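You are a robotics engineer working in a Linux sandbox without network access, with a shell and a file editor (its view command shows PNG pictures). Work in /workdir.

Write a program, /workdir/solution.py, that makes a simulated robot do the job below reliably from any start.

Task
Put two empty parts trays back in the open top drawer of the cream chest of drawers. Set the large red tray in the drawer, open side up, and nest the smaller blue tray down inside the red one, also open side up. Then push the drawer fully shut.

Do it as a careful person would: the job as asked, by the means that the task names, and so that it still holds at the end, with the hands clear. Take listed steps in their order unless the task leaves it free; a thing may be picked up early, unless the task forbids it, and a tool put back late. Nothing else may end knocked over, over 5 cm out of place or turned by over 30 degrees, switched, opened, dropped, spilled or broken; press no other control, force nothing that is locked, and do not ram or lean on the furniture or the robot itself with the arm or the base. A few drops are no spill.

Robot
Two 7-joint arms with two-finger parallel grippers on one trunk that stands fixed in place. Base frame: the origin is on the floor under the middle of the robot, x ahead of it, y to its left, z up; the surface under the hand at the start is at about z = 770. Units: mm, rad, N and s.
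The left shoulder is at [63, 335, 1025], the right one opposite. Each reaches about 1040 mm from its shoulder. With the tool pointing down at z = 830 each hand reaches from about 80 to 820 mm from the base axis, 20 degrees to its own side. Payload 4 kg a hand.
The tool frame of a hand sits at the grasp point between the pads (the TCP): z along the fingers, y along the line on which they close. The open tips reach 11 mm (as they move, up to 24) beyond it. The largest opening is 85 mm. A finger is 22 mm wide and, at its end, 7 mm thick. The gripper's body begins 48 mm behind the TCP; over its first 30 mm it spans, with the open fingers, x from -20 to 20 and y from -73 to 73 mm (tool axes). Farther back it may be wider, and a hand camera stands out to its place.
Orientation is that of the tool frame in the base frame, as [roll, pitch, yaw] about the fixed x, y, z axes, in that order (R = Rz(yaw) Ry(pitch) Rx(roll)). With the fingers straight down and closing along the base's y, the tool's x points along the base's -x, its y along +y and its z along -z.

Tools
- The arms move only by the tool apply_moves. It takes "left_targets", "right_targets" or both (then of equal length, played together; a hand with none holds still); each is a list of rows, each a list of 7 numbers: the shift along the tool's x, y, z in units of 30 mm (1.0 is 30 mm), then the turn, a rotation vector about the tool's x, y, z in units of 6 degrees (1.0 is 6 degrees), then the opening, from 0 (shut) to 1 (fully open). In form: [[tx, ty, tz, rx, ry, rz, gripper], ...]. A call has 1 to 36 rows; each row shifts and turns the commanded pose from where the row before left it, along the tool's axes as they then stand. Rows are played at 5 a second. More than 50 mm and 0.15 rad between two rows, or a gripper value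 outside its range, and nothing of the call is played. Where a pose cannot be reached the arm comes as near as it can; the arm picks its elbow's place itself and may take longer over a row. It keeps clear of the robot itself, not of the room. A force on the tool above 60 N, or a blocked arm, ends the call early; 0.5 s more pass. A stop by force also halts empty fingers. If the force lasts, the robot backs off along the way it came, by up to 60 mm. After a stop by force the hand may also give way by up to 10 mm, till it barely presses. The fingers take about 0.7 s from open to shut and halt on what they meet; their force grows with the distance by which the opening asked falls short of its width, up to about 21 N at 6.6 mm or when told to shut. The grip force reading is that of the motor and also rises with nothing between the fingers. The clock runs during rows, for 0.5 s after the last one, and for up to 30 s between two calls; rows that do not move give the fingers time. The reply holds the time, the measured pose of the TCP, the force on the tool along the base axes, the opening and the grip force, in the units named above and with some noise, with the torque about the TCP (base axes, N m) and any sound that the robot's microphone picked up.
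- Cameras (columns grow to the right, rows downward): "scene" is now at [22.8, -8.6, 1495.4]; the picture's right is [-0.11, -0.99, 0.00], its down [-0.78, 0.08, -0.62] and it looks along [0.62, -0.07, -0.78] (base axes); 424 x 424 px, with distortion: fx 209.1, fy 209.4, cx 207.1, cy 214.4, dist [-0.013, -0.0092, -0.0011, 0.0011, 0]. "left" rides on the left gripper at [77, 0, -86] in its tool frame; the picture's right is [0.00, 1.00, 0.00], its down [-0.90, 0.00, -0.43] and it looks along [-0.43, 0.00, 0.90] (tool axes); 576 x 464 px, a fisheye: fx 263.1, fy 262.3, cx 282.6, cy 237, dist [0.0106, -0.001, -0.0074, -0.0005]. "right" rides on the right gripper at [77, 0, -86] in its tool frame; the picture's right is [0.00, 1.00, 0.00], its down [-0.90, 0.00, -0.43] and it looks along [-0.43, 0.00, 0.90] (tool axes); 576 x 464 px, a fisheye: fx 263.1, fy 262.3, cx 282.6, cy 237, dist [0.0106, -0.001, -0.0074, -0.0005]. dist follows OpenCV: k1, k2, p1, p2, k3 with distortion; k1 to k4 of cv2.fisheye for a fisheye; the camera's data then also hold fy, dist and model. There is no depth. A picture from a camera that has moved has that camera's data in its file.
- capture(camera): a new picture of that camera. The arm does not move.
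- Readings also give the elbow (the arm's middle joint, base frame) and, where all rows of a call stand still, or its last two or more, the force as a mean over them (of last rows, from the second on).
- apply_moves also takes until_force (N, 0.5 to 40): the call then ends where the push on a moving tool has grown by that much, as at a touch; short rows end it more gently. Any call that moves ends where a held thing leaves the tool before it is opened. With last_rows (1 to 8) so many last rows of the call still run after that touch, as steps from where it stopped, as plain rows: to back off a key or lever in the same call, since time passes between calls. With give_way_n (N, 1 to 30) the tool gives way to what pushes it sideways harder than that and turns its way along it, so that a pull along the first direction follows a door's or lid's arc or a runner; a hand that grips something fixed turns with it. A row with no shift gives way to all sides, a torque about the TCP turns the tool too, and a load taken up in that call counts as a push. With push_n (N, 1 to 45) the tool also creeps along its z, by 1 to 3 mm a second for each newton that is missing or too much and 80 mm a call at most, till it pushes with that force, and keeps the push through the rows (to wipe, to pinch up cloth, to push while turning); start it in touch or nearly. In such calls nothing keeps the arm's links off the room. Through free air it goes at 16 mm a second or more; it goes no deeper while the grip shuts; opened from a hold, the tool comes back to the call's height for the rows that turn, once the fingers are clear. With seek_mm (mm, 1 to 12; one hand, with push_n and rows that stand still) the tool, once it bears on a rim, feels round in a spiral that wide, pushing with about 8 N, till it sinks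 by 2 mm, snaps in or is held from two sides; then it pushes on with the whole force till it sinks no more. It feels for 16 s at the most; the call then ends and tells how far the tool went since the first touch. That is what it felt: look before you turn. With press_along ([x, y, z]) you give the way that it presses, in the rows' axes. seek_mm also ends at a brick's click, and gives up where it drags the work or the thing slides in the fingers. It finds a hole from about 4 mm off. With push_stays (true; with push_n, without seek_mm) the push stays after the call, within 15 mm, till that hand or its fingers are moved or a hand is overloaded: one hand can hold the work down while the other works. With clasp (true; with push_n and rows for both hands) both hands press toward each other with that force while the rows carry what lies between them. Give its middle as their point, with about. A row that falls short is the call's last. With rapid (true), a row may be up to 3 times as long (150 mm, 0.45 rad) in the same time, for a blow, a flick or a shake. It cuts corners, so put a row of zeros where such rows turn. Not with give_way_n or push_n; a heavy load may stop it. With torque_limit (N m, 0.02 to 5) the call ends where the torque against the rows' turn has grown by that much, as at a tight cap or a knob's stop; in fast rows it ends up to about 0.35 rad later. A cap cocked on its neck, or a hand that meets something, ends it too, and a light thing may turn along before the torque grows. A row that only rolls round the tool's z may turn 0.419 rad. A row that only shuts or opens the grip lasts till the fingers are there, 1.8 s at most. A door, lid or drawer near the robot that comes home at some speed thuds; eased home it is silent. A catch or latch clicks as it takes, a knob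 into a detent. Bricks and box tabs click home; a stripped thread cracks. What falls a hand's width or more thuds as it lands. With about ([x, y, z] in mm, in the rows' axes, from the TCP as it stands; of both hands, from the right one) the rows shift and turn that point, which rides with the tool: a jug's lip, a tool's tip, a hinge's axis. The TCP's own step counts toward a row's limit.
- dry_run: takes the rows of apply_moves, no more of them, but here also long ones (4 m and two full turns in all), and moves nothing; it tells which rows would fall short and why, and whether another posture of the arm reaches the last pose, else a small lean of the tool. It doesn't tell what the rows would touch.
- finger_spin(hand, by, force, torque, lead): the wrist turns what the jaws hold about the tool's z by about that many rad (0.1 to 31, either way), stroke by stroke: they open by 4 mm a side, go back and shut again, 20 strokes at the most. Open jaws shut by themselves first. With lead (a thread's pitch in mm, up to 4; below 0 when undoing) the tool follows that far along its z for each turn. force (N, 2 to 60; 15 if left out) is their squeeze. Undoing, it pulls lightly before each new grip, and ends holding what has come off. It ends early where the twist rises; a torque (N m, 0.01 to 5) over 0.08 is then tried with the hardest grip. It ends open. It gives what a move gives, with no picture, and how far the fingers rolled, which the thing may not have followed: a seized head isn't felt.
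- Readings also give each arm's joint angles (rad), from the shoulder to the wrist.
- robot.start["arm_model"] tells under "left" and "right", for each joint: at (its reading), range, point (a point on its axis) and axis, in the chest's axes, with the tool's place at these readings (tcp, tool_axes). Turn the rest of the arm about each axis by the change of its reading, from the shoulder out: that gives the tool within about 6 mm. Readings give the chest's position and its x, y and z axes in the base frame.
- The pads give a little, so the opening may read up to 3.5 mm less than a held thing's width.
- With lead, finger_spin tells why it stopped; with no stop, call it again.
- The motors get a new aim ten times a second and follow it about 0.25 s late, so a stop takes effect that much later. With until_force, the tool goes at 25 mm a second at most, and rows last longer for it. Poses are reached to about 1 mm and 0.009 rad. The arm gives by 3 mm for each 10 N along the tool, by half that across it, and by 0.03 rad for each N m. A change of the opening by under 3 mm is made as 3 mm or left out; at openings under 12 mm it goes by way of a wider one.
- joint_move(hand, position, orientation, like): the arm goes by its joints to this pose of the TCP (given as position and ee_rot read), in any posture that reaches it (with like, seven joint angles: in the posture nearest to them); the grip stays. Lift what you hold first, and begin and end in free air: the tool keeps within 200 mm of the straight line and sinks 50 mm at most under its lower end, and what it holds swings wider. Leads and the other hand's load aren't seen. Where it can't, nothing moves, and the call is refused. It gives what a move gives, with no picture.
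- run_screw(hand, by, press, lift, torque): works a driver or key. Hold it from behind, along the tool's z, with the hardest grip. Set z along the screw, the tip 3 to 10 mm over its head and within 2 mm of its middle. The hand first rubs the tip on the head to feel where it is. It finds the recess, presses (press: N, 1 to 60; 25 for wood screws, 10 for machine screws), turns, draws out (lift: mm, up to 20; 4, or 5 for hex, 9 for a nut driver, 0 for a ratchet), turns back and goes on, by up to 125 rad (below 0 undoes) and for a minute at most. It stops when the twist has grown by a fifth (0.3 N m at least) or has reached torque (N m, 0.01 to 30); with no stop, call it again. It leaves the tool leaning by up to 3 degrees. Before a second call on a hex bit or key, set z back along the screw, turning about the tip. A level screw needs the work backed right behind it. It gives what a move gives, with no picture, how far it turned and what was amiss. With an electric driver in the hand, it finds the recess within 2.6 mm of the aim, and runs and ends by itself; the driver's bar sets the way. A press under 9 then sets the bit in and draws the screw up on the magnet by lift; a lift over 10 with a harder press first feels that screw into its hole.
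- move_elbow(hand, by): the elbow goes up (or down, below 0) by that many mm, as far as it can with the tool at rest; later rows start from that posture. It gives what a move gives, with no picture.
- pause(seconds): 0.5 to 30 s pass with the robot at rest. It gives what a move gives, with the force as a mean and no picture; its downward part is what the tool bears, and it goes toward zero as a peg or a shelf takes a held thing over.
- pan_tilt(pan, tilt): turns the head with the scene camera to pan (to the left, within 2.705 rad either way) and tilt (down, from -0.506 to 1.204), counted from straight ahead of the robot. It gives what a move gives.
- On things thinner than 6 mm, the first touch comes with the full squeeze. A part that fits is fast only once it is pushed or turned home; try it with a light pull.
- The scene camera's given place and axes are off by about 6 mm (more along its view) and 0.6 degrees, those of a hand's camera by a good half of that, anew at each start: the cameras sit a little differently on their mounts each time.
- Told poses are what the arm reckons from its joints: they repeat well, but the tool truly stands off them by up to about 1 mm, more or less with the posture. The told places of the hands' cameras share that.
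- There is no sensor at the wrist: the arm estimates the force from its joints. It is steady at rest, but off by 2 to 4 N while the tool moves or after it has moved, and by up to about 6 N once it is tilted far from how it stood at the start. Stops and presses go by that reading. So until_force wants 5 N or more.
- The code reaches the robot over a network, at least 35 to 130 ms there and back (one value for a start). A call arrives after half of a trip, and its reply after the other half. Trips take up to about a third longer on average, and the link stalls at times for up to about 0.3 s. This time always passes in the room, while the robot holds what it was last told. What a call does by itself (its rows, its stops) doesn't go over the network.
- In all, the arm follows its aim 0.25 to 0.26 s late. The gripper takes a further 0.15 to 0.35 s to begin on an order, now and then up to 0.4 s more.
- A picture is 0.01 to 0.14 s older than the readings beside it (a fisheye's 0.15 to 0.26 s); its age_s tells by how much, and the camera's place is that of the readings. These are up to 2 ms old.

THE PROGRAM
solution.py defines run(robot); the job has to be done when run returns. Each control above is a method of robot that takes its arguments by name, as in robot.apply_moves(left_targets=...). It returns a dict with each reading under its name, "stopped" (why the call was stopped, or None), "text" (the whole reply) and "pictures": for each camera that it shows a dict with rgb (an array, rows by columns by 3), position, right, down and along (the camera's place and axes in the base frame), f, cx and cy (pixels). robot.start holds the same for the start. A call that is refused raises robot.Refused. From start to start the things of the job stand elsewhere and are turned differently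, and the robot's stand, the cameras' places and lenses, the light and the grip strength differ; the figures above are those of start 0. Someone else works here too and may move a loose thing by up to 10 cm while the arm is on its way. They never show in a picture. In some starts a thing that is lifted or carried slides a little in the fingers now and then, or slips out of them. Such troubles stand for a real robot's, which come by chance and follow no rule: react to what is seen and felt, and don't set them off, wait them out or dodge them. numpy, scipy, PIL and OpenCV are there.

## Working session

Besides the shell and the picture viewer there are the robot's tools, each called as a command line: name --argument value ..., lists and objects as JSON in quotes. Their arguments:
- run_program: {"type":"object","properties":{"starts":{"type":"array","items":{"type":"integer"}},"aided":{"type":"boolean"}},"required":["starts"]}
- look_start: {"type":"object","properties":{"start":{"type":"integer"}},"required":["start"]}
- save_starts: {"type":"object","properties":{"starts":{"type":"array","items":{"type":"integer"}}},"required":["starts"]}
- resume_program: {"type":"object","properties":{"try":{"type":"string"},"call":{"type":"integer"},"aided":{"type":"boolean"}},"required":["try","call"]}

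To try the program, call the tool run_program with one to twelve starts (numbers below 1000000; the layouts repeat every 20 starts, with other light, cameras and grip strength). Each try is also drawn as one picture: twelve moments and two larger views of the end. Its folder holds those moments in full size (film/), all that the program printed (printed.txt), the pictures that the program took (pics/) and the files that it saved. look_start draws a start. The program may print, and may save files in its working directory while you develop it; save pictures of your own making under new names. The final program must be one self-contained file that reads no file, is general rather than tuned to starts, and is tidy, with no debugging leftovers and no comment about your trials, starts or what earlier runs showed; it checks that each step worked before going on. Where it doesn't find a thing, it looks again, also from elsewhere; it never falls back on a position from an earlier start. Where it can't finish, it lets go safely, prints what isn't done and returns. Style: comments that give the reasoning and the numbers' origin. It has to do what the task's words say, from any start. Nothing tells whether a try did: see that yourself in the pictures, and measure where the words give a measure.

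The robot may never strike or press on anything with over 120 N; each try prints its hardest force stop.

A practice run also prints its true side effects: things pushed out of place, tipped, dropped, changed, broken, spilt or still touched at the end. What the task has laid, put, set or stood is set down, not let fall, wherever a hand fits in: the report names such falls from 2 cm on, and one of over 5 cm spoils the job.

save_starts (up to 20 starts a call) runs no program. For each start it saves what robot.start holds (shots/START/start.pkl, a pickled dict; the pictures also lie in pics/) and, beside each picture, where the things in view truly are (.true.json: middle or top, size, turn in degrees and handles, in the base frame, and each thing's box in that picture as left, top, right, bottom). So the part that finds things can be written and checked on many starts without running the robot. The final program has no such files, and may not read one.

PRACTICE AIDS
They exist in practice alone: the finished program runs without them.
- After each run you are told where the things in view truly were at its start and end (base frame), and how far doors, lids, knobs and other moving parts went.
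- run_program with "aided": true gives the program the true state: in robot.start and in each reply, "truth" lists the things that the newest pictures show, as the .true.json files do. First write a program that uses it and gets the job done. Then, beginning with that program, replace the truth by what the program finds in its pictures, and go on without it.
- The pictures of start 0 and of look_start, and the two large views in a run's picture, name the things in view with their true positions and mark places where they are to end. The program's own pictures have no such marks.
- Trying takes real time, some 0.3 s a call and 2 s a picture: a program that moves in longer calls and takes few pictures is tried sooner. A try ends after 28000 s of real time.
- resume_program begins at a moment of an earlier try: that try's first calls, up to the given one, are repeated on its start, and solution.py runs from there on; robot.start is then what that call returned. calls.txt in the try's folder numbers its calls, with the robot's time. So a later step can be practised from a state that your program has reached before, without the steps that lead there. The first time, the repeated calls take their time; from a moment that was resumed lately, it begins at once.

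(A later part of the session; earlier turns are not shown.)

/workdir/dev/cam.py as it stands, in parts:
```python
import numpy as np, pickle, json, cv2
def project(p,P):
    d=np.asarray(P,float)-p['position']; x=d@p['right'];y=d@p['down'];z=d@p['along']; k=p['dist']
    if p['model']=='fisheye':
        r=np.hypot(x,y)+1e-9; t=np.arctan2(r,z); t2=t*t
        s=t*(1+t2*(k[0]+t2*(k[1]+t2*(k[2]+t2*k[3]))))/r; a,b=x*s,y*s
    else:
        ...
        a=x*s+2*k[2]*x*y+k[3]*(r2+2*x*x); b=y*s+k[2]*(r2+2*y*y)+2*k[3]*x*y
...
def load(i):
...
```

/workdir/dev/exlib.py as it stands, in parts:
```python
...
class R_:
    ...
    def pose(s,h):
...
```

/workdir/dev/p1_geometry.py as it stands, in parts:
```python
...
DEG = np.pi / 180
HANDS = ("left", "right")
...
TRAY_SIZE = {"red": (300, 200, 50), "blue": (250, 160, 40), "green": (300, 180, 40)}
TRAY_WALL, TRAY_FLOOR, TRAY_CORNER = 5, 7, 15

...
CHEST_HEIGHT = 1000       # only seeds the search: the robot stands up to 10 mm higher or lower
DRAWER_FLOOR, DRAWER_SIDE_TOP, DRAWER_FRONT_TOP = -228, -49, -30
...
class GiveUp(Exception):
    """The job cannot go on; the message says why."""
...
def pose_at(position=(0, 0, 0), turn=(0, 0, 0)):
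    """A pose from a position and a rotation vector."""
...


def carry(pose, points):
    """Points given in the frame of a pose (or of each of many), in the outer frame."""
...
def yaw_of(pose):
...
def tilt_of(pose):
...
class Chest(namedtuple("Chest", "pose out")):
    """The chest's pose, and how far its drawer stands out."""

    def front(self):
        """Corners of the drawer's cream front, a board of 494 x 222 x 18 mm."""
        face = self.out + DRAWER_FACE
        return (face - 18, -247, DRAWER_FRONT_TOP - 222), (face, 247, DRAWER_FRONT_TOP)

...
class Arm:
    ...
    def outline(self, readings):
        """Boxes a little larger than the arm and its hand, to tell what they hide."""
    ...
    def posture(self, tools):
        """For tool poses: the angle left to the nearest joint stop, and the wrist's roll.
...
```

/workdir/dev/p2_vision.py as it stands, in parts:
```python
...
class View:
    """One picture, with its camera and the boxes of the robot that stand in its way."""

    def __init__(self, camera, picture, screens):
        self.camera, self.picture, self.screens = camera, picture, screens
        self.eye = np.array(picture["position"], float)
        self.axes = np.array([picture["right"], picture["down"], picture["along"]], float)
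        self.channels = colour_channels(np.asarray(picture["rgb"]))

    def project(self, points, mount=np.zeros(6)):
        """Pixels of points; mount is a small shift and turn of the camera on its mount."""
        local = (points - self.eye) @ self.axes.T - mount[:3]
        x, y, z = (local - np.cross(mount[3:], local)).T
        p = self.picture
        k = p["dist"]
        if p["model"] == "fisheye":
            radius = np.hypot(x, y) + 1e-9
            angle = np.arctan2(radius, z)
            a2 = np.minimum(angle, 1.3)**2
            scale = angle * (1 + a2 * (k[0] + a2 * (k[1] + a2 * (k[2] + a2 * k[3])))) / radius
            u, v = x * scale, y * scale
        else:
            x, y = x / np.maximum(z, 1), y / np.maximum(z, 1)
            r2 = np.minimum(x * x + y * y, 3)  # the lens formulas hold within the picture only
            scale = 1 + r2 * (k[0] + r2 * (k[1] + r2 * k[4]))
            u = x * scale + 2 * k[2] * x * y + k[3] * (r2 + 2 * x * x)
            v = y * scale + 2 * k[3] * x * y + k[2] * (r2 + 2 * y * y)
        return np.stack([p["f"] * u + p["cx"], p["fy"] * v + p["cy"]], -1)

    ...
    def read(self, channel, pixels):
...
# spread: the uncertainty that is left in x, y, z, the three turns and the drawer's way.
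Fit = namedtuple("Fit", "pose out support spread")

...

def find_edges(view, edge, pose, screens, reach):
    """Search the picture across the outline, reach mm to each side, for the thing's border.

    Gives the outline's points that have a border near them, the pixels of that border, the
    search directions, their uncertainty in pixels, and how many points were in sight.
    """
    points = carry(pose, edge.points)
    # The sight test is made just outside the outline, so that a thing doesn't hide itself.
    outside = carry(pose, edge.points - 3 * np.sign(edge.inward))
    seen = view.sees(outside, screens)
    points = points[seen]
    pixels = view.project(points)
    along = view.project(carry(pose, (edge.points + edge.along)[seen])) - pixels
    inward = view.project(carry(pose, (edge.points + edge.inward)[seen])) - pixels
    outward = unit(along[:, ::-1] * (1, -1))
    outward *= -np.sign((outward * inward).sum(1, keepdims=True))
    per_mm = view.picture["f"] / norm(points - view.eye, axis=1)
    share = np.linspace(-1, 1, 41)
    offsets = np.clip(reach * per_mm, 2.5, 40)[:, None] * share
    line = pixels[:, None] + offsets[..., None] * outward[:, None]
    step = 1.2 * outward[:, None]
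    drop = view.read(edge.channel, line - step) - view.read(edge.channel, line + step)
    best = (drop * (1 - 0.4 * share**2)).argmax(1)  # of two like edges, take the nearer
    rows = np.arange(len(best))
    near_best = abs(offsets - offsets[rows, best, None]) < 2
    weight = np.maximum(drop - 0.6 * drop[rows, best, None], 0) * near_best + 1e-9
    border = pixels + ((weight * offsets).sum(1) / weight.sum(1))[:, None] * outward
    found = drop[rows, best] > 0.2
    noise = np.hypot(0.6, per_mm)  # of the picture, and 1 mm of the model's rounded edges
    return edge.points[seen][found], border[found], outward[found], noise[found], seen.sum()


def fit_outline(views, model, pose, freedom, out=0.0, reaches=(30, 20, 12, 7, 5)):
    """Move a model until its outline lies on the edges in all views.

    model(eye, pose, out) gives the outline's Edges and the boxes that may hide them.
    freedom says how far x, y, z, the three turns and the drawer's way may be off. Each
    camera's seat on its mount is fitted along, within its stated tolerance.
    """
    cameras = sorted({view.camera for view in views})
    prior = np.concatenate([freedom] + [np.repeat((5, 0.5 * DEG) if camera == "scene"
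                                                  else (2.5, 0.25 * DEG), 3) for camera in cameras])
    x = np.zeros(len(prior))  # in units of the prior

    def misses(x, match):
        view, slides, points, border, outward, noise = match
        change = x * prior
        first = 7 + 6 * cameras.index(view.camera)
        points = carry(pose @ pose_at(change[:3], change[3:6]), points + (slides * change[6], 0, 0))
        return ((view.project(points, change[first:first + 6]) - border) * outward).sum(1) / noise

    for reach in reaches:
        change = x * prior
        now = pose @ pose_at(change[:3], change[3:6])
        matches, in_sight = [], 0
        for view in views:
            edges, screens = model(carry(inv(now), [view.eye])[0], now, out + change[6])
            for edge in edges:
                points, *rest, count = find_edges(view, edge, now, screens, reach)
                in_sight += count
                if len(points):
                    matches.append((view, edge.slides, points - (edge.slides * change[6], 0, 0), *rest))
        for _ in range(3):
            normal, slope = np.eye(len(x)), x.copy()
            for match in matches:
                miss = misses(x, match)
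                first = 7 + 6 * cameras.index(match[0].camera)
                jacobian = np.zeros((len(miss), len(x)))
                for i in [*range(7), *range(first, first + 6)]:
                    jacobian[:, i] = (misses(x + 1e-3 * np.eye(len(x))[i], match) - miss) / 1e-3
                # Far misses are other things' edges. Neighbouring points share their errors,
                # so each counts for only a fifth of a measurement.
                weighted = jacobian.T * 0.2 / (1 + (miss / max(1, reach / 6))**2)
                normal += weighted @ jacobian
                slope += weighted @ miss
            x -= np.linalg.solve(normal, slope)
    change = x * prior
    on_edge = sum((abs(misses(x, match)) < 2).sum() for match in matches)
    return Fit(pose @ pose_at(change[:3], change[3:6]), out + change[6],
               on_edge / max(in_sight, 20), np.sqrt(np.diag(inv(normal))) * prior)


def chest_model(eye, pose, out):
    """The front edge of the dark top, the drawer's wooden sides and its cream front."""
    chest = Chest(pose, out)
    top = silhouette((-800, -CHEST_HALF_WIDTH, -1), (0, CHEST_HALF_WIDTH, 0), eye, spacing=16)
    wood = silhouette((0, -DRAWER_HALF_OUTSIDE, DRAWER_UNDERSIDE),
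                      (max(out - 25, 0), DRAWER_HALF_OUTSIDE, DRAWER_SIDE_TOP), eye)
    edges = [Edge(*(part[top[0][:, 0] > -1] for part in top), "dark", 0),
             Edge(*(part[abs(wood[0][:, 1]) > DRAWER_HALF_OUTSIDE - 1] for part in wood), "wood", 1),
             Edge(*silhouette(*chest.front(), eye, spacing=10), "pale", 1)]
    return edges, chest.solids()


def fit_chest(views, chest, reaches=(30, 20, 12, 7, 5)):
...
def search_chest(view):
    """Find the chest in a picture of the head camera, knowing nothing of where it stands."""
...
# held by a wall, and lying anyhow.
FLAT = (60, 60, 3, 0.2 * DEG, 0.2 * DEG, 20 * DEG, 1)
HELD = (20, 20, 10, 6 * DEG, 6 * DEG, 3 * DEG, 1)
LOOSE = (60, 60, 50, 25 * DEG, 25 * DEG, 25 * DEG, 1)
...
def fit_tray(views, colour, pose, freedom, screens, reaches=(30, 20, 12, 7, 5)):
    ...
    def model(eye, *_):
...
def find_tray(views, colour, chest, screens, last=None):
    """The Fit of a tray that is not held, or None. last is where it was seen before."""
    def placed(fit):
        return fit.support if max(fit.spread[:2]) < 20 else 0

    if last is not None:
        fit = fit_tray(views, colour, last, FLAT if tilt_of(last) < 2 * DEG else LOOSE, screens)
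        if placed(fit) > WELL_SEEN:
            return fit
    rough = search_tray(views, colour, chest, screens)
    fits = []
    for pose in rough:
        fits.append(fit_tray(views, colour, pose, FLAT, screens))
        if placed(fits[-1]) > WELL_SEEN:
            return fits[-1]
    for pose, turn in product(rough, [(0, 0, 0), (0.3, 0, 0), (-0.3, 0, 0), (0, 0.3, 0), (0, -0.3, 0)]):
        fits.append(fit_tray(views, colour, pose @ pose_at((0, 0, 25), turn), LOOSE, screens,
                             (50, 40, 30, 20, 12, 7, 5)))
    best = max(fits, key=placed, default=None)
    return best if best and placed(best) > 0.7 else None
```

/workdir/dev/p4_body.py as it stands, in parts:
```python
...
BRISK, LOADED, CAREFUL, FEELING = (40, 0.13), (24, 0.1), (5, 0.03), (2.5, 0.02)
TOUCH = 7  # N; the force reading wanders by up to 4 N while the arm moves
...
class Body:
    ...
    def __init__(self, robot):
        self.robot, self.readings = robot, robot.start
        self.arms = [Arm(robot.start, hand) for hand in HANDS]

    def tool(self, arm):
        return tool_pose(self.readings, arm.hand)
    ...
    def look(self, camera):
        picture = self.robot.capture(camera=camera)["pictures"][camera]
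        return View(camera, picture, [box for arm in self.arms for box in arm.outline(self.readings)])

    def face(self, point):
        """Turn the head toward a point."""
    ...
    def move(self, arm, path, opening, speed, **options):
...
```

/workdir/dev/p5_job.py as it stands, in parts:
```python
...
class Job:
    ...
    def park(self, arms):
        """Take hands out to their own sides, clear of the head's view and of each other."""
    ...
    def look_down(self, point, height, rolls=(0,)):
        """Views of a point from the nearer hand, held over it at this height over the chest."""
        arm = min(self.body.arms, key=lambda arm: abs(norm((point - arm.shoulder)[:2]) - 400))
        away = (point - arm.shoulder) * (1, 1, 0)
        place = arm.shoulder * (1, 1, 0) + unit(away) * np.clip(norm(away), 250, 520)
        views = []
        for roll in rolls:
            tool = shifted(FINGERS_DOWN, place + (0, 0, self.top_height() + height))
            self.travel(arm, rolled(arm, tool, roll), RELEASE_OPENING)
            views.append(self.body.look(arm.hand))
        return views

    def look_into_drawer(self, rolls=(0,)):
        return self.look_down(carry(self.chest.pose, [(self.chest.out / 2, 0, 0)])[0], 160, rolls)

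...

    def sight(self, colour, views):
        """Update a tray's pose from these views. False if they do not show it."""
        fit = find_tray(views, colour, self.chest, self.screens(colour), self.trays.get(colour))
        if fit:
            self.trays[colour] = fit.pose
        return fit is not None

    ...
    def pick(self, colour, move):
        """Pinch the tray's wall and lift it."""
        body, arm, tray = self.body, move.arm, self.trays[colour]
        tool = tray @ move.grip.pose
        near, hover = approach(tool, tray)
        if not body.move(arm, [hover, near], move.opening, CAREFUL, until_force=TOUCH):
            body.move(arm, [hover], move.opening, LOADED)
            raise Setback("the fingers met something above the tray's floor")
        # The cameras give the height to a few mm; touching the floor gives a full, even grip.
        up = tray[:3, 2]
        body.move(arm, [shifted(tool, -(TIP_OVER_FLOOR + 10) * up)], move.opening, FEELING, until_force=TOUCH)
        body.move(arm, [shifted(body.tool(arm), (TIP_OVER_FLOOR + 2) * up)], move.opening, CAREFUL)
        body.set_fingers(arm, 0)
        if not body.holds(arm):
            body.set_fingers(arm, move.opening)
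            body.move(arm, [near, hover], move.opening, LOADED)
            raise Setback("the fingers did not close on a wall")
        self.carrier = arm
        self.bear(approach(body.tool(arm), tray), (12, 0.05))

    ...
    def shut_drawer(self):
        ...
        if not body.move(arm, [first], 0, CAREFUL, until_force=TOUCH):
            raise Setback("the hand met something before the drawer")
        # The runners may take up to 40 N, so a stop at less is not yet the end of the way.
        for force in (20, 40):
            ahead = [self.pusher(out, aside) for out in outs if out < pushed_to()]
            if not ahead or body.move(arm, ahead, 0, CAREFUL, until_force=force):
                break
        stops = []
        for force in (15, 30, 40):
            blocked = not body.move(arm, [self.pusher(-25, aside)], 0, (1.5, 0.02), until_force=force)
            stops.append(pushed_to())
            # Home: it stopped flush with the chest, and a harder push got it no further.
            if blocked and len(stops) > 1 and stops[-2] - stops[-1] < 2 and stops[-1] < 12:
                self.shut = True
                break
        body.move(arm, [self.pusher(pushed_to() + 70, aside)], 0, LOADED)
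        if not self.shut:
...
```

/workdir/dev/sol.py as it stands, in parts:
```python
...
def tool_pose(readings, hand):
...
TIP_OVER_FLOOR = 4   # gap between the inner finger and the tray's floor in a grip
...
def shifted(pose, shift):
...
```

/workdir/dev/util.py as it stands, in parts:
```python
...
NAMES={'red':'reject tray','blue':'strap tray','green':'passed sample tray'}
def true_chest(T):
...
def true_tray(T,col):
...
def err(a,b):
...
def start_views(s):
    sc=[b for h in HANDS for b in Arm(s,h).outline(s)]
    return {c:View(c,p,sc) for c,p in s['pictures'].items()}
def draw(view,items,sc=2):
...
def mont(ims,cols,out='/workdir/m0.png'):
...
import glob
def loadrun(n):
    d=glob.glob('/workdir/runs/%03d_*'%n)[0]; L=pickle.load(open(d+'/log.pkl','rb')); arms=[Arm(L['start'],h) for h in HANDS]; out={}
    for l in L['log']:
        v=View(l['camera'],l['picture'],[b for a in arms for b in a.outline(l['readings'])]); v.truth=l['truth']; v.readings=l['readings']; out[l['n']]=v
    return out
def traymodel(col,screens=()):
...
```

View /workdir/m0.png

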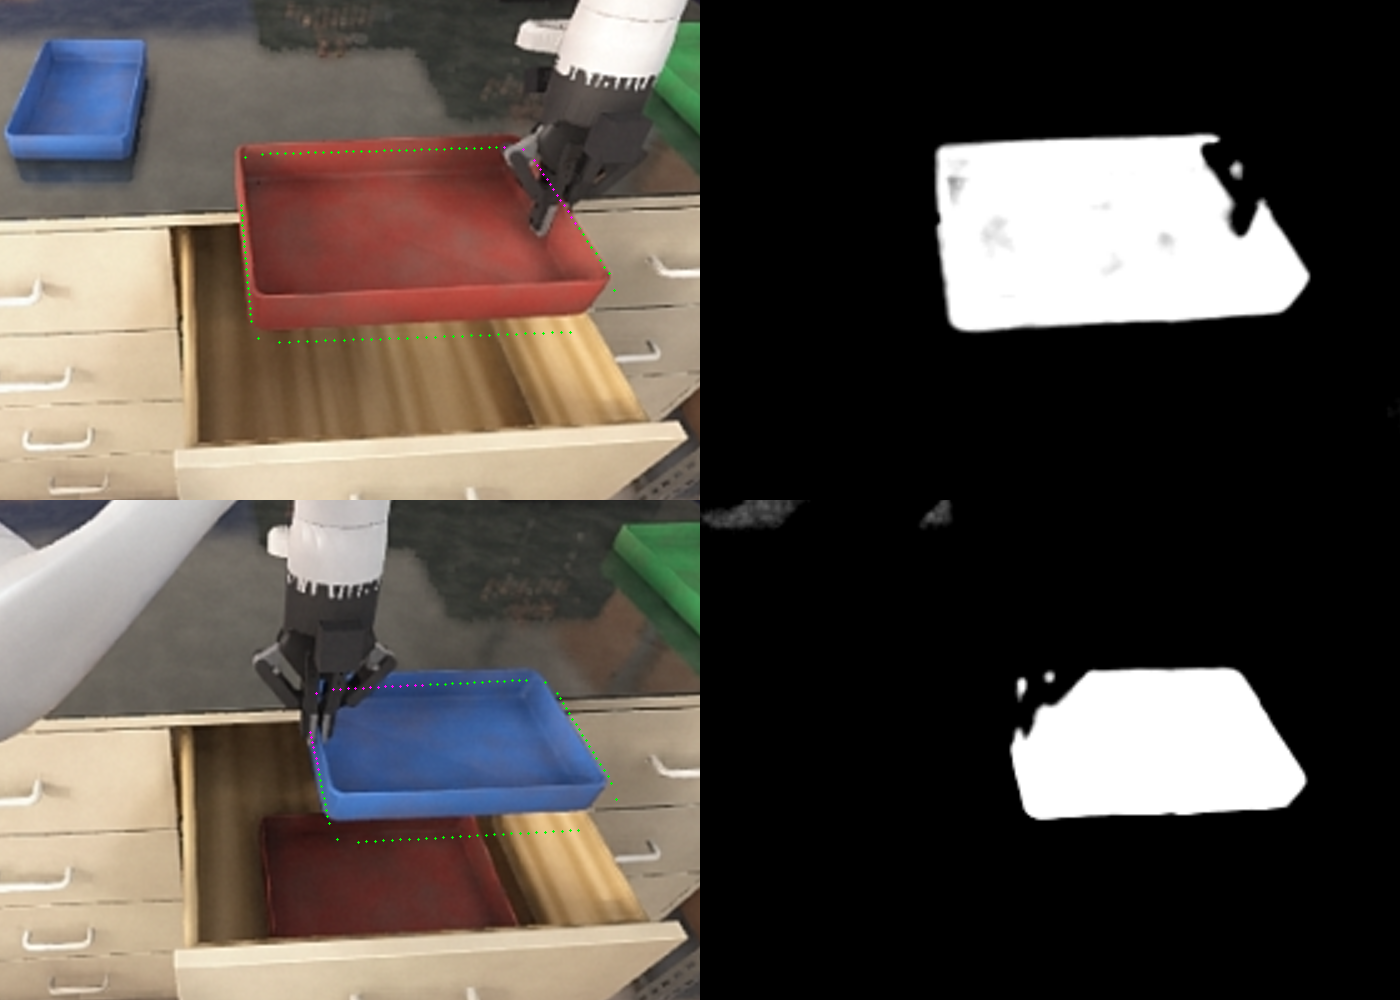

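```bash
cd /workdir; python3 - <<'EOF'
import re
def sub(p,*pairs):
    s=open(p).read()
    for a,b in zip(pairs[::2],pairs[1::2]):
        assert s.count(a)==1,(p,a,s.count(a)); s=s.replace(a,b)
    open(p,'w').write(s)
def cut(p,a,b,new):
    s=open(p).read(); i=s.index(a); j=s.index(b,i) if b else len(s); open(p,'w').write(s[:i]+new+s[j:])
open('dev/ed.py','w').write('''
def sub(p,*pairs):
    p='/workdir/dev/'+p; s=open(p).read()
    for a,b in zip(pairs[::2],pairs[1::2]):
        assert s.count(a)==1,(p,a,s.count(a)); s=s.replace(a,b)
    open(p,'w').write(s)
def cut(p,a,b,new):
    p='/workdir/dev/'+p; s=open(p).read(); i=s.index(a); j=s.index(b,i) if b else len(s); open(p,'w').write(s[:i]+new+s[j:])
''')
sub('dev/p1_geometry.py',"TRAY_CORNER = 5, 7, 15","TRAY_CORNER = 4, 4, 15")
p='dev/p2_vision.py'
sub(p,'''    def __init__(self, camera, picture, screens):
        self.camera, self.picture, self.screens = camera, picture, screens
''','''    def __init__(self, camera, picture, screens, mount):
        self.camera, self.picture, self.screens = camera, picture, screens
        self.mount = mount  # how the camera sits on its mount: a small shift and turn
''','''    def project(self, points, mount=np.zeros(6)):
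        """Pixels of points; mount is a small shift and turn of the camera on its mount."""
''','''    def project(self, points, mount_change=0):
        """The pixels at which points show."""
        mount = self.mount + mount_change
''','''Fit = namedtuple("Fit", "pose out support spread")''','''Fit = namedtuple("Fit", "pose out mounts support spread")''',
"def find_edges(view, edge, pose, screens, reach):","def find_edges(view, edge, pose, mount_change, screens, reach):",
'''    pixels = view.project(points)
    along = view.project(carry(pose, (edge.points + edge.along)[seen])) - pixels
    inward = view.project(carry(pose, (edge.points + edge.inward)[seen])) - pixels
''','''    pixels = view.project(points, mount_change)
    along, inward = (view.project(points + way[seen] @ pose[:3, :3].T, mount_change) - pixels
                     for way in (edge.along, edge.inward))
''','''    border = pixels + ((weight * offsets).sum(1) / weight.sum(1))[:, None] * outward
''','''    bleed = 1.0 if edge.channel in TRAY_SIZE else 0.0  # strong colours blur out by a pixel
    border = pixels + ((weight * offsets).sum(1) / weight.sum(1) - bleed)[:, None] * outward
''',"np.clip(reach * per_mm, 2.5, 40)","np.clip(reach * per_mm, 3, 60)")
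cut(p,"    cameras = sorted({view","def chest_model",'''    cameras = sorted({view.camera for view in views})
    slots = {camera: 7 + 6 * i + np.arange(6) for i, camera in enumerate(cameras)}
    prior = np.concatenate([freedom] + [np.repeat((5, 0.6 * DEG) if camera == "scene"
                                                  else (2.5, 0.3 * DEG), 3) for camera in cameras])
    change = np.zeros(len(prior))

    def misses(change, match):
        view, slides, points, border, outward, noise = match
        points = carry(pose @ pose_at(change[:3], change[3:6]), points + (slides * change[6], 0, 0))
        return ((view.project(points, change[slots[view.camera]]) - border) * outward).sum(1) / noise

    for reach in reaches:
        now = pose @ pose_at(change[:3], change[3:6])
        matches, in_sight = [], 0
        for view in views:
            edges, screens = model(carry(inv(now), [view.eye])[0], now, out + change[6])
            for edge in edges:
                points, *rest, count = find_edges(view, edge, now, change[slots[view.camera]], screens, reach)
                in_sight += count
                if len(points):
                    matches.append((view, edge.slides, points - (edge.slides * change[6], 0, 0), *rest))
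        for _ in range(3):  # Gauss-Newton steps, in units of the prior
            normal, slope = np.eye(len(prior)), change / prior
            for match in matches:
                miss = misses(change, match)
                jacobian = np.zeros((len(miss), len(prior)))
                for i in [*range(7), *slots[match[0].camera]]:
                    jacobian[:, i] = (misses(change + 1e-3 * np.diag(prior)[i], match) - miss) / 1e-3
                # Far misses are other things' edges. Neighbouring points share their errors,
                # so each counts for only a fifth of a measurement.
                weighted = jacobian.T * 0.2 / (1 + (miss / max(1, reach / 6))**2)
                normal += weighted @ jacobian
                slope += weighted @ miss
            change -= np.linalg.solve(normal, slope) * prior
    on_edge = sum((abs(misses(change, match)) < 2).sum() for match in matches)
    return Fit(pose @ pose_at(change[:3], change[3:6]), out + change[6],
               {view.camera: view.mount + change[slots[view.camera]] for view in views},
               on_edge / max(in_sight, 20), np.sqrt(np.diag(inv(normal))) * prior)


''')
sub(p,'''        fit = fit_tray(views, colour, last, FLAT if tilt_of(last) < 2 * DEG else LOOSE, screens)
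''','''        flat = chest.flatten(last)
        fit = fit_tray(views, colour, *((last, LOOSE) if flat is None else (flat, FLAT)), screens)
''',"FLAT = (60, 60, 3, 0.2 * DEG, 0.2 * DEG, 20 * DEG, 1)","FLAT = (60, 60, 3, 1e-4, 1e-4, 20 * DEG, 1)")
sub('dev/p1_geometry.py','''    def front(self):''','''    def flatten(self, tray):
        """The tray's pose set exactly on the top or the drawer's floor; None if it lies otherwise."""
        local = inv(self.pose) @ tray
        for level in (0, DRAWER_FLOOR):
            if abs(local[2, 3] - level) < 15 and tilt_of(local) < 4 * DEG:
                return self.pose @ pose_at((*local[:2, 3], level), (0, 0, yaw_of(local)))
        return None

    def front(self):''')
sub('dev/p4_body.py','''for hand in HANDS]
''','''for hand in HANDS]
        self.mounts = {camera: np.zeros(6) for camera in ("scene", *HANDS)}
''','''        return View(camera, picture, [box for arm in self.arms for box in arm.outline(self.readings)])''',
'''        screens = [box for arm in self.arms for box in arm.outline(self.readings)]
        return View(camera, picture, screens, self.mounts[camera])''')
p='dev/p5_job.py'
cut(p,"    def look_into_drawer","    def sight",'''    def look_into_drawer(self):
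        """Two views, half a turn apart, so that the camera's offset on the hand cancels."""
        middle = carry(self.chest.pose, [(self.chest.out / 2, 0, 0)])[0]
        return self.look_down(middle, 160, (-1.5, 1.5))

    def find_chest(self):
        """Find the chest from the head and measure it from close by."""
        self.park(self.body.arms)
        for side in (0, -450, 450):
            self.body.face(np.array([500, side, CHEST_HEIGHT]))
            view = self.body.look("scene")
            fit = search_chest(view)
            if fit.support > 0.55:
                self.chest = Chest(fit.pose, fit.out)
                fit = fit_chest([view, *self.look_into_drawer()], self.chest)
                if fit.support > 0.55:
                    self.chest = Chest(fit.pose, fit.out)
                    self.body.mounts.update(fit.mounts)
                    return
                self.park(self.body.arms)
        raise GiveUp("the chest's open drawer was not found")

''')
sub(p,"        for roll in rolls:\n","        for roll in sorted(rolls, key=lambda roll: abs(roll - arm.posture(self.body.tool(arm))[1])):\n",
'''        body.move(arm, [shifted(tool, -(TIP_OVER_FLOOR + 10) * up)], move.opening, FEELING, until_force=TOUCH)''',
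'''        body.move(arm, [shifted(tool, -22 * up)], move.opening, FEELING, until_force=TOUCH)''',
"for force in (15, 30, 40):","for force in (15, 40, 40, 40):")
sub('dev/util.py',"View(c,p,sc)","View(c,p,sc,np.zeros(6))","for b in a.outline(l['readings'])])","for b in a.outline(l['readings'])],np.zeros(6))")
EOF
cat > dev/show.sh <<'EOF'
#!/bin/bash
# show.sh run [grep pattern]
d=$(ls -d /workdir/runs/$(printf %03d $1)_*); echo "== $d"
sed 's/ q \[[^]]*\]//; s/stopped in row/STOP/; s/: the force on the tool changed.*asked.*commanded[a-z ]*//; s/  */ /g; s/\[ /[/g' $d/dbg.txt | grep -E "${2:-.}" | cut -c1-${3:-170}
EOF
chmod +x dev/show.sh; python3 dev/build.py hook.py
```

```text
(no output)
```

run_program --starts '[1,3,6,19]' --aided true

```text
start 1: the program ran to its end; ended at 196 s after 111 calls; force stops 0; side effects: none; picture: runs/006_start1/film.png
truly, at the start (base frame, mm): reject tray middle [698.0, -330.0, 1028.0], turned -98.0 degrees; insole chest second column first drawer inside top [499.0, -154.0, 775.0], turned -174.0 degrees; strap tray middle [869.0, 316.0, 1023.0], turned 38.0 degrees; insole chest second column first drawer middle [471.0, -157.0, 833.0], slid to 300.0 (shut 0.0, open 420.0)
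truly, at the end (base frame, mm): reject tray middle [412.0, -184.0, 800.0], turned -83.0 degrees; insole chest second column first drawer inside top [499.0, -154.0, 775.0], turned -174.0 degrees; strap tray middle [810.0, 302.0, 1023.0], turned 49.0 degrees; insole chest second column first drawer middle [471.0, -157.0, 833.0], slid to 300.0 (shut 0.0, open 420.0)
truly, parts that move: insole chest second column first drawer slides from 0 (shut) to 420 (open) mm: 300 at the start, 300 to 300 on the way, 300 at the end; insole chest third column first drawer slides from 0 (shut) to 420 (open) mm: 0 at the start, 0 to 0 on the way, 0 at the end; insole chest first column first drawer slides from 0 (shut) to 420 (open) mm: 0 at the start, 0 to 0 on the way, 0 at the end; insole chest first column second drawer slides from 0 (shut) to 420 (open) mm: 0 at the start, 0 to 0 on the way, 0 at the end
Trying again: the tray slipped out of the fingers.
Trying again: no hand can take the blue tray where it lies.
Trying again: no hand can take the blue tray where it lies.
Trying again: no hand can take the blue tray where it lies.
Trying again: no hand can take the blue tray where it lies.
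Trying again: no hand can take the blue tray where it lies.
Trying again: no hand can take the blue tray where it lies.
Trying again: no hand can take the blue tray where it lies.
Trying again: no hand can take the blue tray where it lies.
Trying again: no hand can take the blue tray where it lies.
Trying again: no hand can take the blue tray where it lies.
Trying again: no hand can take the blue tray where it lies.
Trying again: no hand can take the blue tray where it lies.
Not done (too many setbacks): the blue tray is not put away, the drawer is not shut.

start 3: the program ran to its end; ended at 166 s after 69 calls; force stops 0; side effects: none; picture: runs/006_start3/film.png
truly, at the start (base frame, mm): reject tray middle [786.0, -329.0, 1033.0], turned 102.0 degrees; insole chest second column first drawer inside top [470.0, -167.0, 780.0], turned -176.0 degrees; strap tray middle [619.0, -29.0, 1028.0], turned 1.0 degrees; insole chest second column first drawer middle [442.0, -169.0, 838.0], slid to 300.0 (shut 0.0, open 420.0)
truly, at the end (base frame, mm): reject tray middle [677.0, -174.0, 805.0], turned 94.0 degrees; strap tray middle [681.0, -178.0, 804.0], turned -86.0 degrees; insole chest second column first drawer middle [741.0, -150.0, 838.0], slid to -0.0 (shut 0.0, open 420.0)
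truly, parts that move: insole chest second column first drawer slides from 0 (shut) to 420 (open) mm: 300 at the start, -0 to 300 on the way, -0 at the end; insole chest second column second drawer slides from 0 (shut) to 420 (open) mm: 0 at the start, 0 to 0 on the way, 0 at the end
Done: the trays are nested in the drawer, and the drawer is shut.

start 6: the program ran to its end; ended at 126 s after 74 calls; force stops 0; side effects: none; picture: runs/006_start6/film.png
truly, at the start (base frame, mm): reject tray middle [810.0, -237.0, 1034.0], turned -49.0 degrees; insole chest second column first drawer inside top [711.0, -337.0, 782.0], turned -138.0 degrees; strap tray middle [573.0, 294.0, 1029.0], turned 172.0 degrees; insole chest second column first drawer middle [690.0, -355.0, 840.0], slid to 300.0 (shut 0.0, open 420.0)
truly, at the end (base frame, mm): reject tray middle [650.0, -415.0, 806.0], turned -48.0 degrees; insole chest second column first drawer inside top [711.0, -337.0, 782.0], turned -138.0 degrees; strap tray middle [573.0, 294.0, 1029.0], turned 172.0 degrees; insole chest second column first drawer middle [690.0, -355.0, 840.0], slid to 300.0 (shut 0.0, open 420.0)
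truly, parts that move: insole chest second column first drawer slides from 0 (shut) to 420 (open) mm: 300 at the start, 300 to 300 on the way, 300 at the end; insole chest first column first drawer slides from 0 (shut) to 420 (open) mm: 0 at the start, 0 to 0 on the way, 0 at the end; insole chest second column second drawer slides from 0 (shut) to 420 (open) mm: 0 at the start, 0 to 0 on the way, 0 at the end
Trying again: the tray did not come to rest at the expected height.
Trying again: the tray did not come to rest at the expected height.
Trying again: no hand can take the red tray where it lies.
Trying again: no hand can take the red tray where it lies.
Trying again: no hand can take the red tray where it lies.
Trying again: no hand can take the red tray where it lies.
Trying again: no hand can take the red tray where it lies.
Trying again: no hand can take the red tray where it lies.
Trying again: no hand can take the red tray where it lies.
Trying again: no hand can take the red tray where it lies.
Trying again: no hand can take the red tray where it lies.
Trying again: no hand can take the red tray where it lies.
Trying again: no hand can take the red tray where it lies.
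Trying again: no hand can take the red tray where it lies.
Not done (too many setbacks): the red tray is not put away, the blue tray is not put away, the drawer is not shut.

start 19: the program ran to its end; ended at 279 s after 143 calls; force stops 0; side effects: none; picture: runs/006_start19/film.png
truly, at the start (base frame, mm): reject tray middle [838.0, -241.0, 1035.0], turned 121.0 degrees; insole chest second column first drawer inside top [659.0, -377.0, 782.0], turned -141.0 degrees; strap tray middle [576.0, 44.0, 1030.0], turned 143.0 degrees; insole chest second column first drawer middle [637.0, -395.0, 840.0], slid to 300.0 (shut 0.0, open 420.0); insole chest first column first drawer middle [560.0, 172.0, 840.0], slid to 0.0 (shut 0.0, open 420.0)
truly, at the end (base frame, mm): reject tray middle [835.0, -264.0, 807.0], turned 130.0 degrees; strap tray middle [838.0, -267.0, 806.0], turned 130.0 degrees; insole chest second column first drawer middle [869.0, -205.0, 840.0], slid to -0.0 (shut 0.0, open 420.0)
truly, parts that move: insole chest second column first drawer slides from 0 (shut) to 420 (open) mm: 300 at the start, -0 to 300 on the way, -0 at the end; insole chest first column first drawer slides from 0 (shut) to 420 (open) mm: 0 at the start, 0 to 0 on the way, 0 at the end; insole chest second column second drawer slides from 0 (shut) to 420 (open) mm: 0 at the start, 0 to 0 on the way, 0 at the end; insole chest first column second drawer slides from 0 (shut) to 420 (open) mm: 0 at the start, 0 to 0 on the way, 0 at the end
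Trying again: the tray did not come to rest at the expected height.
Trying again: the tray did not come to rest at the expected height.
Trying again: the tray did not come to rest at the expected height.
Done: the trays are nested in the drawer, and the drawer is shut.
```

```bash
cd /workdir; cat > dev/show.sh <<'EOF'
#!/bin/bash
# show.sh run start [grep pattern]
d=/workdir/runs/$(printf %03d $1)_start$2; echo "== $d"
sed "s/ q \[[^]]*\]//; s/stopped in row/STOP/; s/ ([a-z]* hand): the force on the tool changed.*asked.*commanded[a-z ]*//; s/  */ /g; s/\[ /[/g; s/'scene', //; s/\([0-9][0-9][0-9]\)\.[0-9]\?/\1/g; s/'//g" $d/dbg.txt | grep -E "${3:-.}" | grep -v green | cut -c1-${4:-170}
EOF
sed -i "s#def loadrun(n):#def loadrun(n,s='*'):#; s#'/workdir/runs/%03d_\*'%n#'/workdir/runs/%03d_start%s'%(n,s)#" dev/util.py
dev/show.sh 6 1 | sed -n '/PLAN blue/,/PLAN none/p' | head -20; dev/show.sh 6 6 | sed -n '1,/SETBACK/p' | tail -n +8
```

```text
PLAN blue left w0 lean30 s0 op44 spot (-124,-280,89)
 #39 t75 l 14 [727 261 1126] F [0. -0.5 0.3] op 43.9 
find blue [left] at [874 314 1022] yaw -143 tilt 0.0 ERR [5.1 -1.6 -0.9] yaw -0.5 truetilt 0 sup 1.00
PLAN blue left w0 lean30 s0 op44 spot (-124,-280,89)
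 #42 t76 l 3 [758 262 1106] F [0.9 -0.4 0.4] op 43.9 
find blue [left] at [875 315 1021] yaw -142 tilt 0.0 ERR [6.8 -0.7 -1.5] yaw -0.2 truetilt 0 sup 0.98
 #45 t80 l 15 7 [779 240 1055] F [1.2 -0.9 0.1] op 43.9 
 #46 t84 l 19 7 [779 240 1030] F [1.6 -1.8 0.4] op 43.9 STOP 16
 #47 t86 l 4 [778 240 1036] F [2. -1.4 -0.5] op 43.9 
 #48 t88 l 4 [778 240 1036] F [1.9 -1. -1.1] op 4.0 
 #49 t90 l 9 [761 263 1106 ] F [0.9 -0.1 -0.9] op 4.0 
 #50 t92 l 14 [707 153 1109] F [0.7 -1.2 0.3] op 0.0 STOP 7 (left hand): the held thing left the tool; the commanded pose is now the measured one 
SETBACK the tray slipped out of the fingers
 #51 t96 l 15 [328 479 1224] F [-0.2 1.4 0.5] op 15.8 
find blue [scene] at [779 292 1041] yaw -135 tilt 3.7 ERR [-30.8 -9.8 18.9] yaw -4.0 truetilt 0 sup 0.99
PLAN blue left w0 lean10 s0 op44 final (125,26,-89)
 #53 t100 l 14 [684 215 1129] F [0. -0.1 -0.4] op 43.9 
find blue [left] at [815 301 1015] yaw -131 tilt 0.7 ERR [5.3 -0.8 -7.4] yaw 0.4 truetilt 0 sup 1.00
PLAN none
PLAN blue left w0 lean10 s0 op44 final (125,26,-89)
 #6 t15 r 26 [580 -403 1167] F [-0.7 0.4 -0.4] op 16.1 
chest [right, right] [739 -308 1008] yaw -137 out 302 sup 0.92 ERR [-4.5 -2. -1.8] yaw 0.4 out 2.7
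 #8 t17 r 9 [330 -480 1228] F [-0.2 1. 0.6] op 16.1 
find red [scene] at [846 -239 1031] yaw -49 tilt 0.0 ERR [36.8 -2.3 -2.2] yaw 0.5 truetilt 0 sup 1.00
find blue [scene] at [568 295 1028] yaw -8 tilt 0.0 ERR [-4.6 1.5 -0.9] yaw -0.4 truetilt 0 sup 1.00
PLAN red right w2 lean20 s0 op44 final (129,20,90)
 #10 t24 r 24 [734 -139 1110] F [0.1 -0.4 0.1] op 44.1 
find red [right] at [810 -236 1033] yaw -50 tilt 0.0 ERR [0.7 0.4 -0.9] yaw -0.5 truetilt 0 sup 0.96
PLAN red right w2 lean20 s0 op44 final (129,20,90)
 #13 t25 r 3 [700 -136 1113] F [1.1 1.9 0.7] op 44.1 
find red [right] at [810 -236 1032] yaw -50 tilt 0.0 ERR [0.9 0.5 -1.3] yaw -0.5 truetilt 0 sup 0.93
 #16 t29 r 13 7 [714 -124 1060] F [-2.1 0.5 1.8] op 44.1 
 #17 t32 r 19 7 [714 -123 1037] F [-1.3 1.3 2.4] op 44.1 STOP 15
 #18 t34 r 4 [714 -123 1043] F [-3.3 0.2 0.7] op 44.1 
 #19 t36 r 4 [714 -123 1043 ] F [-2.8 0. 0.4] op 3.8 
 #20 t38 r 9 [701 -136 1113] F [-1. 1.1 -1.7] op 3.8 
 #21 t42 r 14 [557 -301 1110 ] F [-0.2 0.8 -0.8] op 3.8 
held red at [662 -408 1095] yaw -48 tilt 5.2 ERR [6.4 2.5 -4.3] yaw 0.1 truetilt 1 sup 0.89 moved [1.7 3.6 -5.4] [-5.5 1.2 0.2]
 #24 t44 r 10 [551 -303 940] F [-0.5 0.7 1.3] op 3.8 
held red at [659 -408 921] yaw -47 tilt 2.7 ERR [8.5 4.4 -11.2] yaw 0.6 truetilt 5 sup 0.95 moved [0.4 4.1 -6.6] [2.9 0.5 0.4]
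 #27 t49 r 16 7 [550 -303 885] F [-2. 1.7 1.6] op 3.8 
held red at [659 -408 861] yaw -50 tilt 5.3 ERR [10. 6.8 -18.4] yaw -1.5 truetilt 3 sup 0.98 moved [0.1 4. -7.2] [3.9 -3.3 -1.7]
 #30 t52 r 15 7 [549 -308 851] F [-0.8 0.9 0.3] op 3.8 
 #31 t56 r 13 7 [549 -309 824] F [-1.4 2.1 1.6] op 3.8 
SETBACK the tray did not come to rest at the expected height
```

```bash
cd /workdir; cat > dev/t8.py <<'EOF'
from util import *
ims=[]
for s,n,c in ((1,52,'blue'),(6,9,'red')):
    V=loadrun(6,s); v=V[n]; tc=true_chest(v.truth); tt=true_tray(v.truth,c)
    f=fit_tray([v],c,tt,FLAT,[]); print(err(f.pose,tt),f.support,f.mounts['scene']*[1,1,1,57,57,57])
    g=fit_chest([V[3],V[5],V[7]],tc); print({k:m*[1,1,1,57,57,57] for k,m in g.mounts.items()})
    u=(v.project(tt[None,:3,3])[0]*5).astype(int); sl=np.s_[max(u[1]-200,0):u[1]+150,max(u[0]-250,0):u[0]+250]
    ims.append(draw(v,[(traymodel(c),tt,0)],5)[sl])
    ims.append(cv2.cvtColor((cv2.resize(v.channels[c].astype(np.float32),None,fx=5,fy=5)*255).astype(np.uint8),cv2.COLOR_GRAY2BGR)[sl])
mont(ims,2)
EOF
python3 dev/t8.py
```

```text
[-8.3 13.7  1.1 -3.2  0. ] 0.9565217391304348 [ 0.   2.   2.2 -0.5 -0.2  0.2]
{'scene': array([ 2.5,  2. ,  1.5, -0.1,  0. ,  0.2]), 'right': array([ 2.5, -0.5, -0.8,  0. ,  0.1,  0. ])}
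[31.8 30.6 -1.8 -0.4  0. ] 1.0 [-0.  -3.2 -3.8  1.3  0.2 -0.2]
{'scene': array([ 1.3,  0.2,  1. ,  0.2,  0.2, -0.5]), 'right': array([ 0. ,  5. ,  2. , -0.3, -0.3, -0. ])}
```

View /workdir/m0.png

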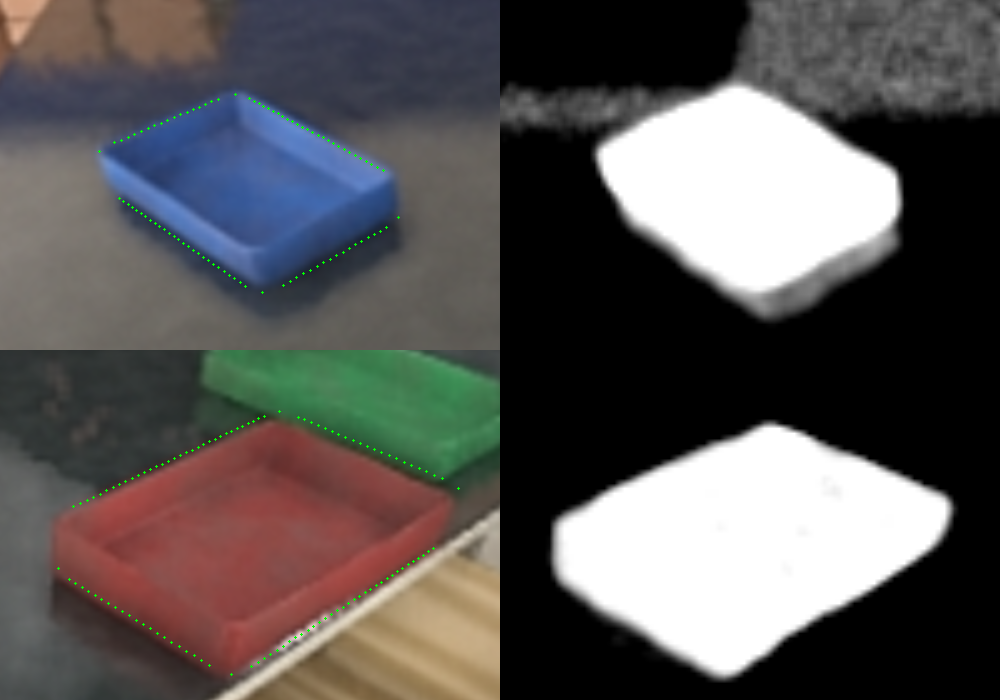

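```bash
cd /workdir; cat > dev/t9.py <<'EOF'
from util import *
for s in sys.argv[2:]:
    d=glob.glob('/workdir/runs/%03d_start%s'%(int(sys.argv[1]),s))[0]; L=pickle.load(open(d+'/log.pkl','rb'))
    for l in L['log']:
        for h in HANDS:
            op=l['readings'][h+'_opening']
            if 1.5<op<10 and l['camera']==h:
                T=tool_pose(l['readings'],h); c=min(('red','blue'),key=lambda c:abs(norm(T[:3,3]-l['truth'][NAMES[c]]['centre'])-TRAY_SIZE[c][0]/2)); t=l['truth'][NAMES[c]]
                y=T[:3,1]; x=np.cross(y,(0,0,-1)); d=t['centre']-T[:3,3]
                print(s,l['n'],c,'lean %.0f'%(np.arcsin(T[2,0])/DEG),np.array([d@x,d@y,d[2]]),'tilt',t['tilt'],'span',t['foot_top_z'][1]-t['foot_top_z'][0]-TRAY_SIZE[c][2],'foot %.0f'%(t['foot_top_z'][0]-T[2,3]),op,l['readings'][h+'_finger_force'])
EOF
python3 dev/t9.py 6 1 3 6 19
```

```text
1 23 red lean 30 [-55.8 147.8 -13.5] tilt 3 span 11.0 foot -44 4.0 40.1
1 26 red lean 31 [-56.5 148.4 -18.2] tilt 4 span 19.0 foot -52 4.0 40.3
1 29 red lean 31 [-56.  148.5 -21.6] tilt 5 span 27.0 foot -60 4.0 39.7
3 20 red lean 30 [-22.4 148.1  -9.1] tilt 0 span 1.0 foot -35 4.1 40.4
3 23 red lean 31 [-22.4 147.7  -6. ] tilt 2 span 10.0 foot -36 4.1 40.3
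3 26 red lean 33 [-22.  148.   -7.3] tilt 3 span 16.0 foot -40 4.1 39.7
3 46 blue lean 0 [  0.2 123.  -17.8] tilt 0 span 2.0 foot -39 4.1 39.8
3 49 blue lean 3 [  0.6 123.2 -12.4] tilt 4 span 17.0 foot -41 4.1 40.2
3 52 blue lean 8 [  2.6 123.1 -12.9] tilt 8 span 29.0 foot -48 4.1 40.1
6 23 red lean 20 [ -0.4 147.8 -10. ] tilt 1 span 3.0 foot -36 3.8 18.6
6 26 red lean 25 [  0.8 148.3  -7.3] tilt 5 span 20.0 foot -42 3.8 18.5
6 29 red lean 23 [ -0.6 148.   -5.1] tilt 3 span 17.0 foot -38 3.8 18.6
6 50 red lean 0 [  0.4 148.   -9.7] tilt 0 span 2.0 foot -36 3.8 18.8
6 53 red lean -0 [  0.1 148.  -11.6] tilt 1 span 6.0 foot -40 3.8 19.1
6 56 red lean -1 [  0.4 147.7 -13.9] tilt 2 span 14.0 foot -46 3.8 18.4
19 20 red lean 30 [-26.  147.9 -10.1] tilt 1 span 3.0 foot -36 3.9 17.5
19 23 red lean 31 [-26.5 148.3  -3.2] tilt 2 span 15.0 foot -35 3.9 16.6
19 26 red lean 30 [-26.  148.6  -3.4] tilt 2 span 13.0 foot -34 3.9 16.5
19 44 red lean -0 [  1.5 147.5  -6.6] tilt 0 span 3.0 foot -34 3.9 16.2
19 47 red lean 1 [  1.2 147.7  -2.5] tilt 2 span 9.0 foot -32 3.9 16.7
19 50 red lean -1 [  1.2 148.6  -0.7] tilt 2 span 13.0 foot -33 3.9 17.1
19 68 red lean 0 [  1.4 147.8  -8.1] tilt 0 span 3.0 foot -34 3.9 16.0
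19 71 red lean 0 [  1.9 147.8  -4. ] tilt 1 span 7.0 foot -32 3.9 16.8
19 74 red lean -1 [  1.6 147.6  -1.6] tilt 2 span 15.0 foot -34 3.9 17.2
19 94 blue lean 10 [ -0.6 123.2 -14.4] tilt 1 span 3.0 foot -35 3.9 16.4
19 97 blue lean 10 [ -0.4 123.4 -12.5] tilt 1 span 3.0 foot -34 3.9 16.7
19 100 blue lean 10 [ -0.5 123.2 -12.7] tilt 1 span 3.0 foot -34 3.9 16.7
19 120 blue lean -0 [   1.7 -123.5  -16.4] tilt 0 span 1.0 foot -36 3.9 16.5
19 123 blue lean -1 [   0.3 -122.7  -12.5] tilt 2 span 10.0 foot -38 3.9 16.5
19 126 blue lean -1 [   0.5 -123.4  -11.5] tilt 2 span 11.0 foot -38 3.9 16.5
```

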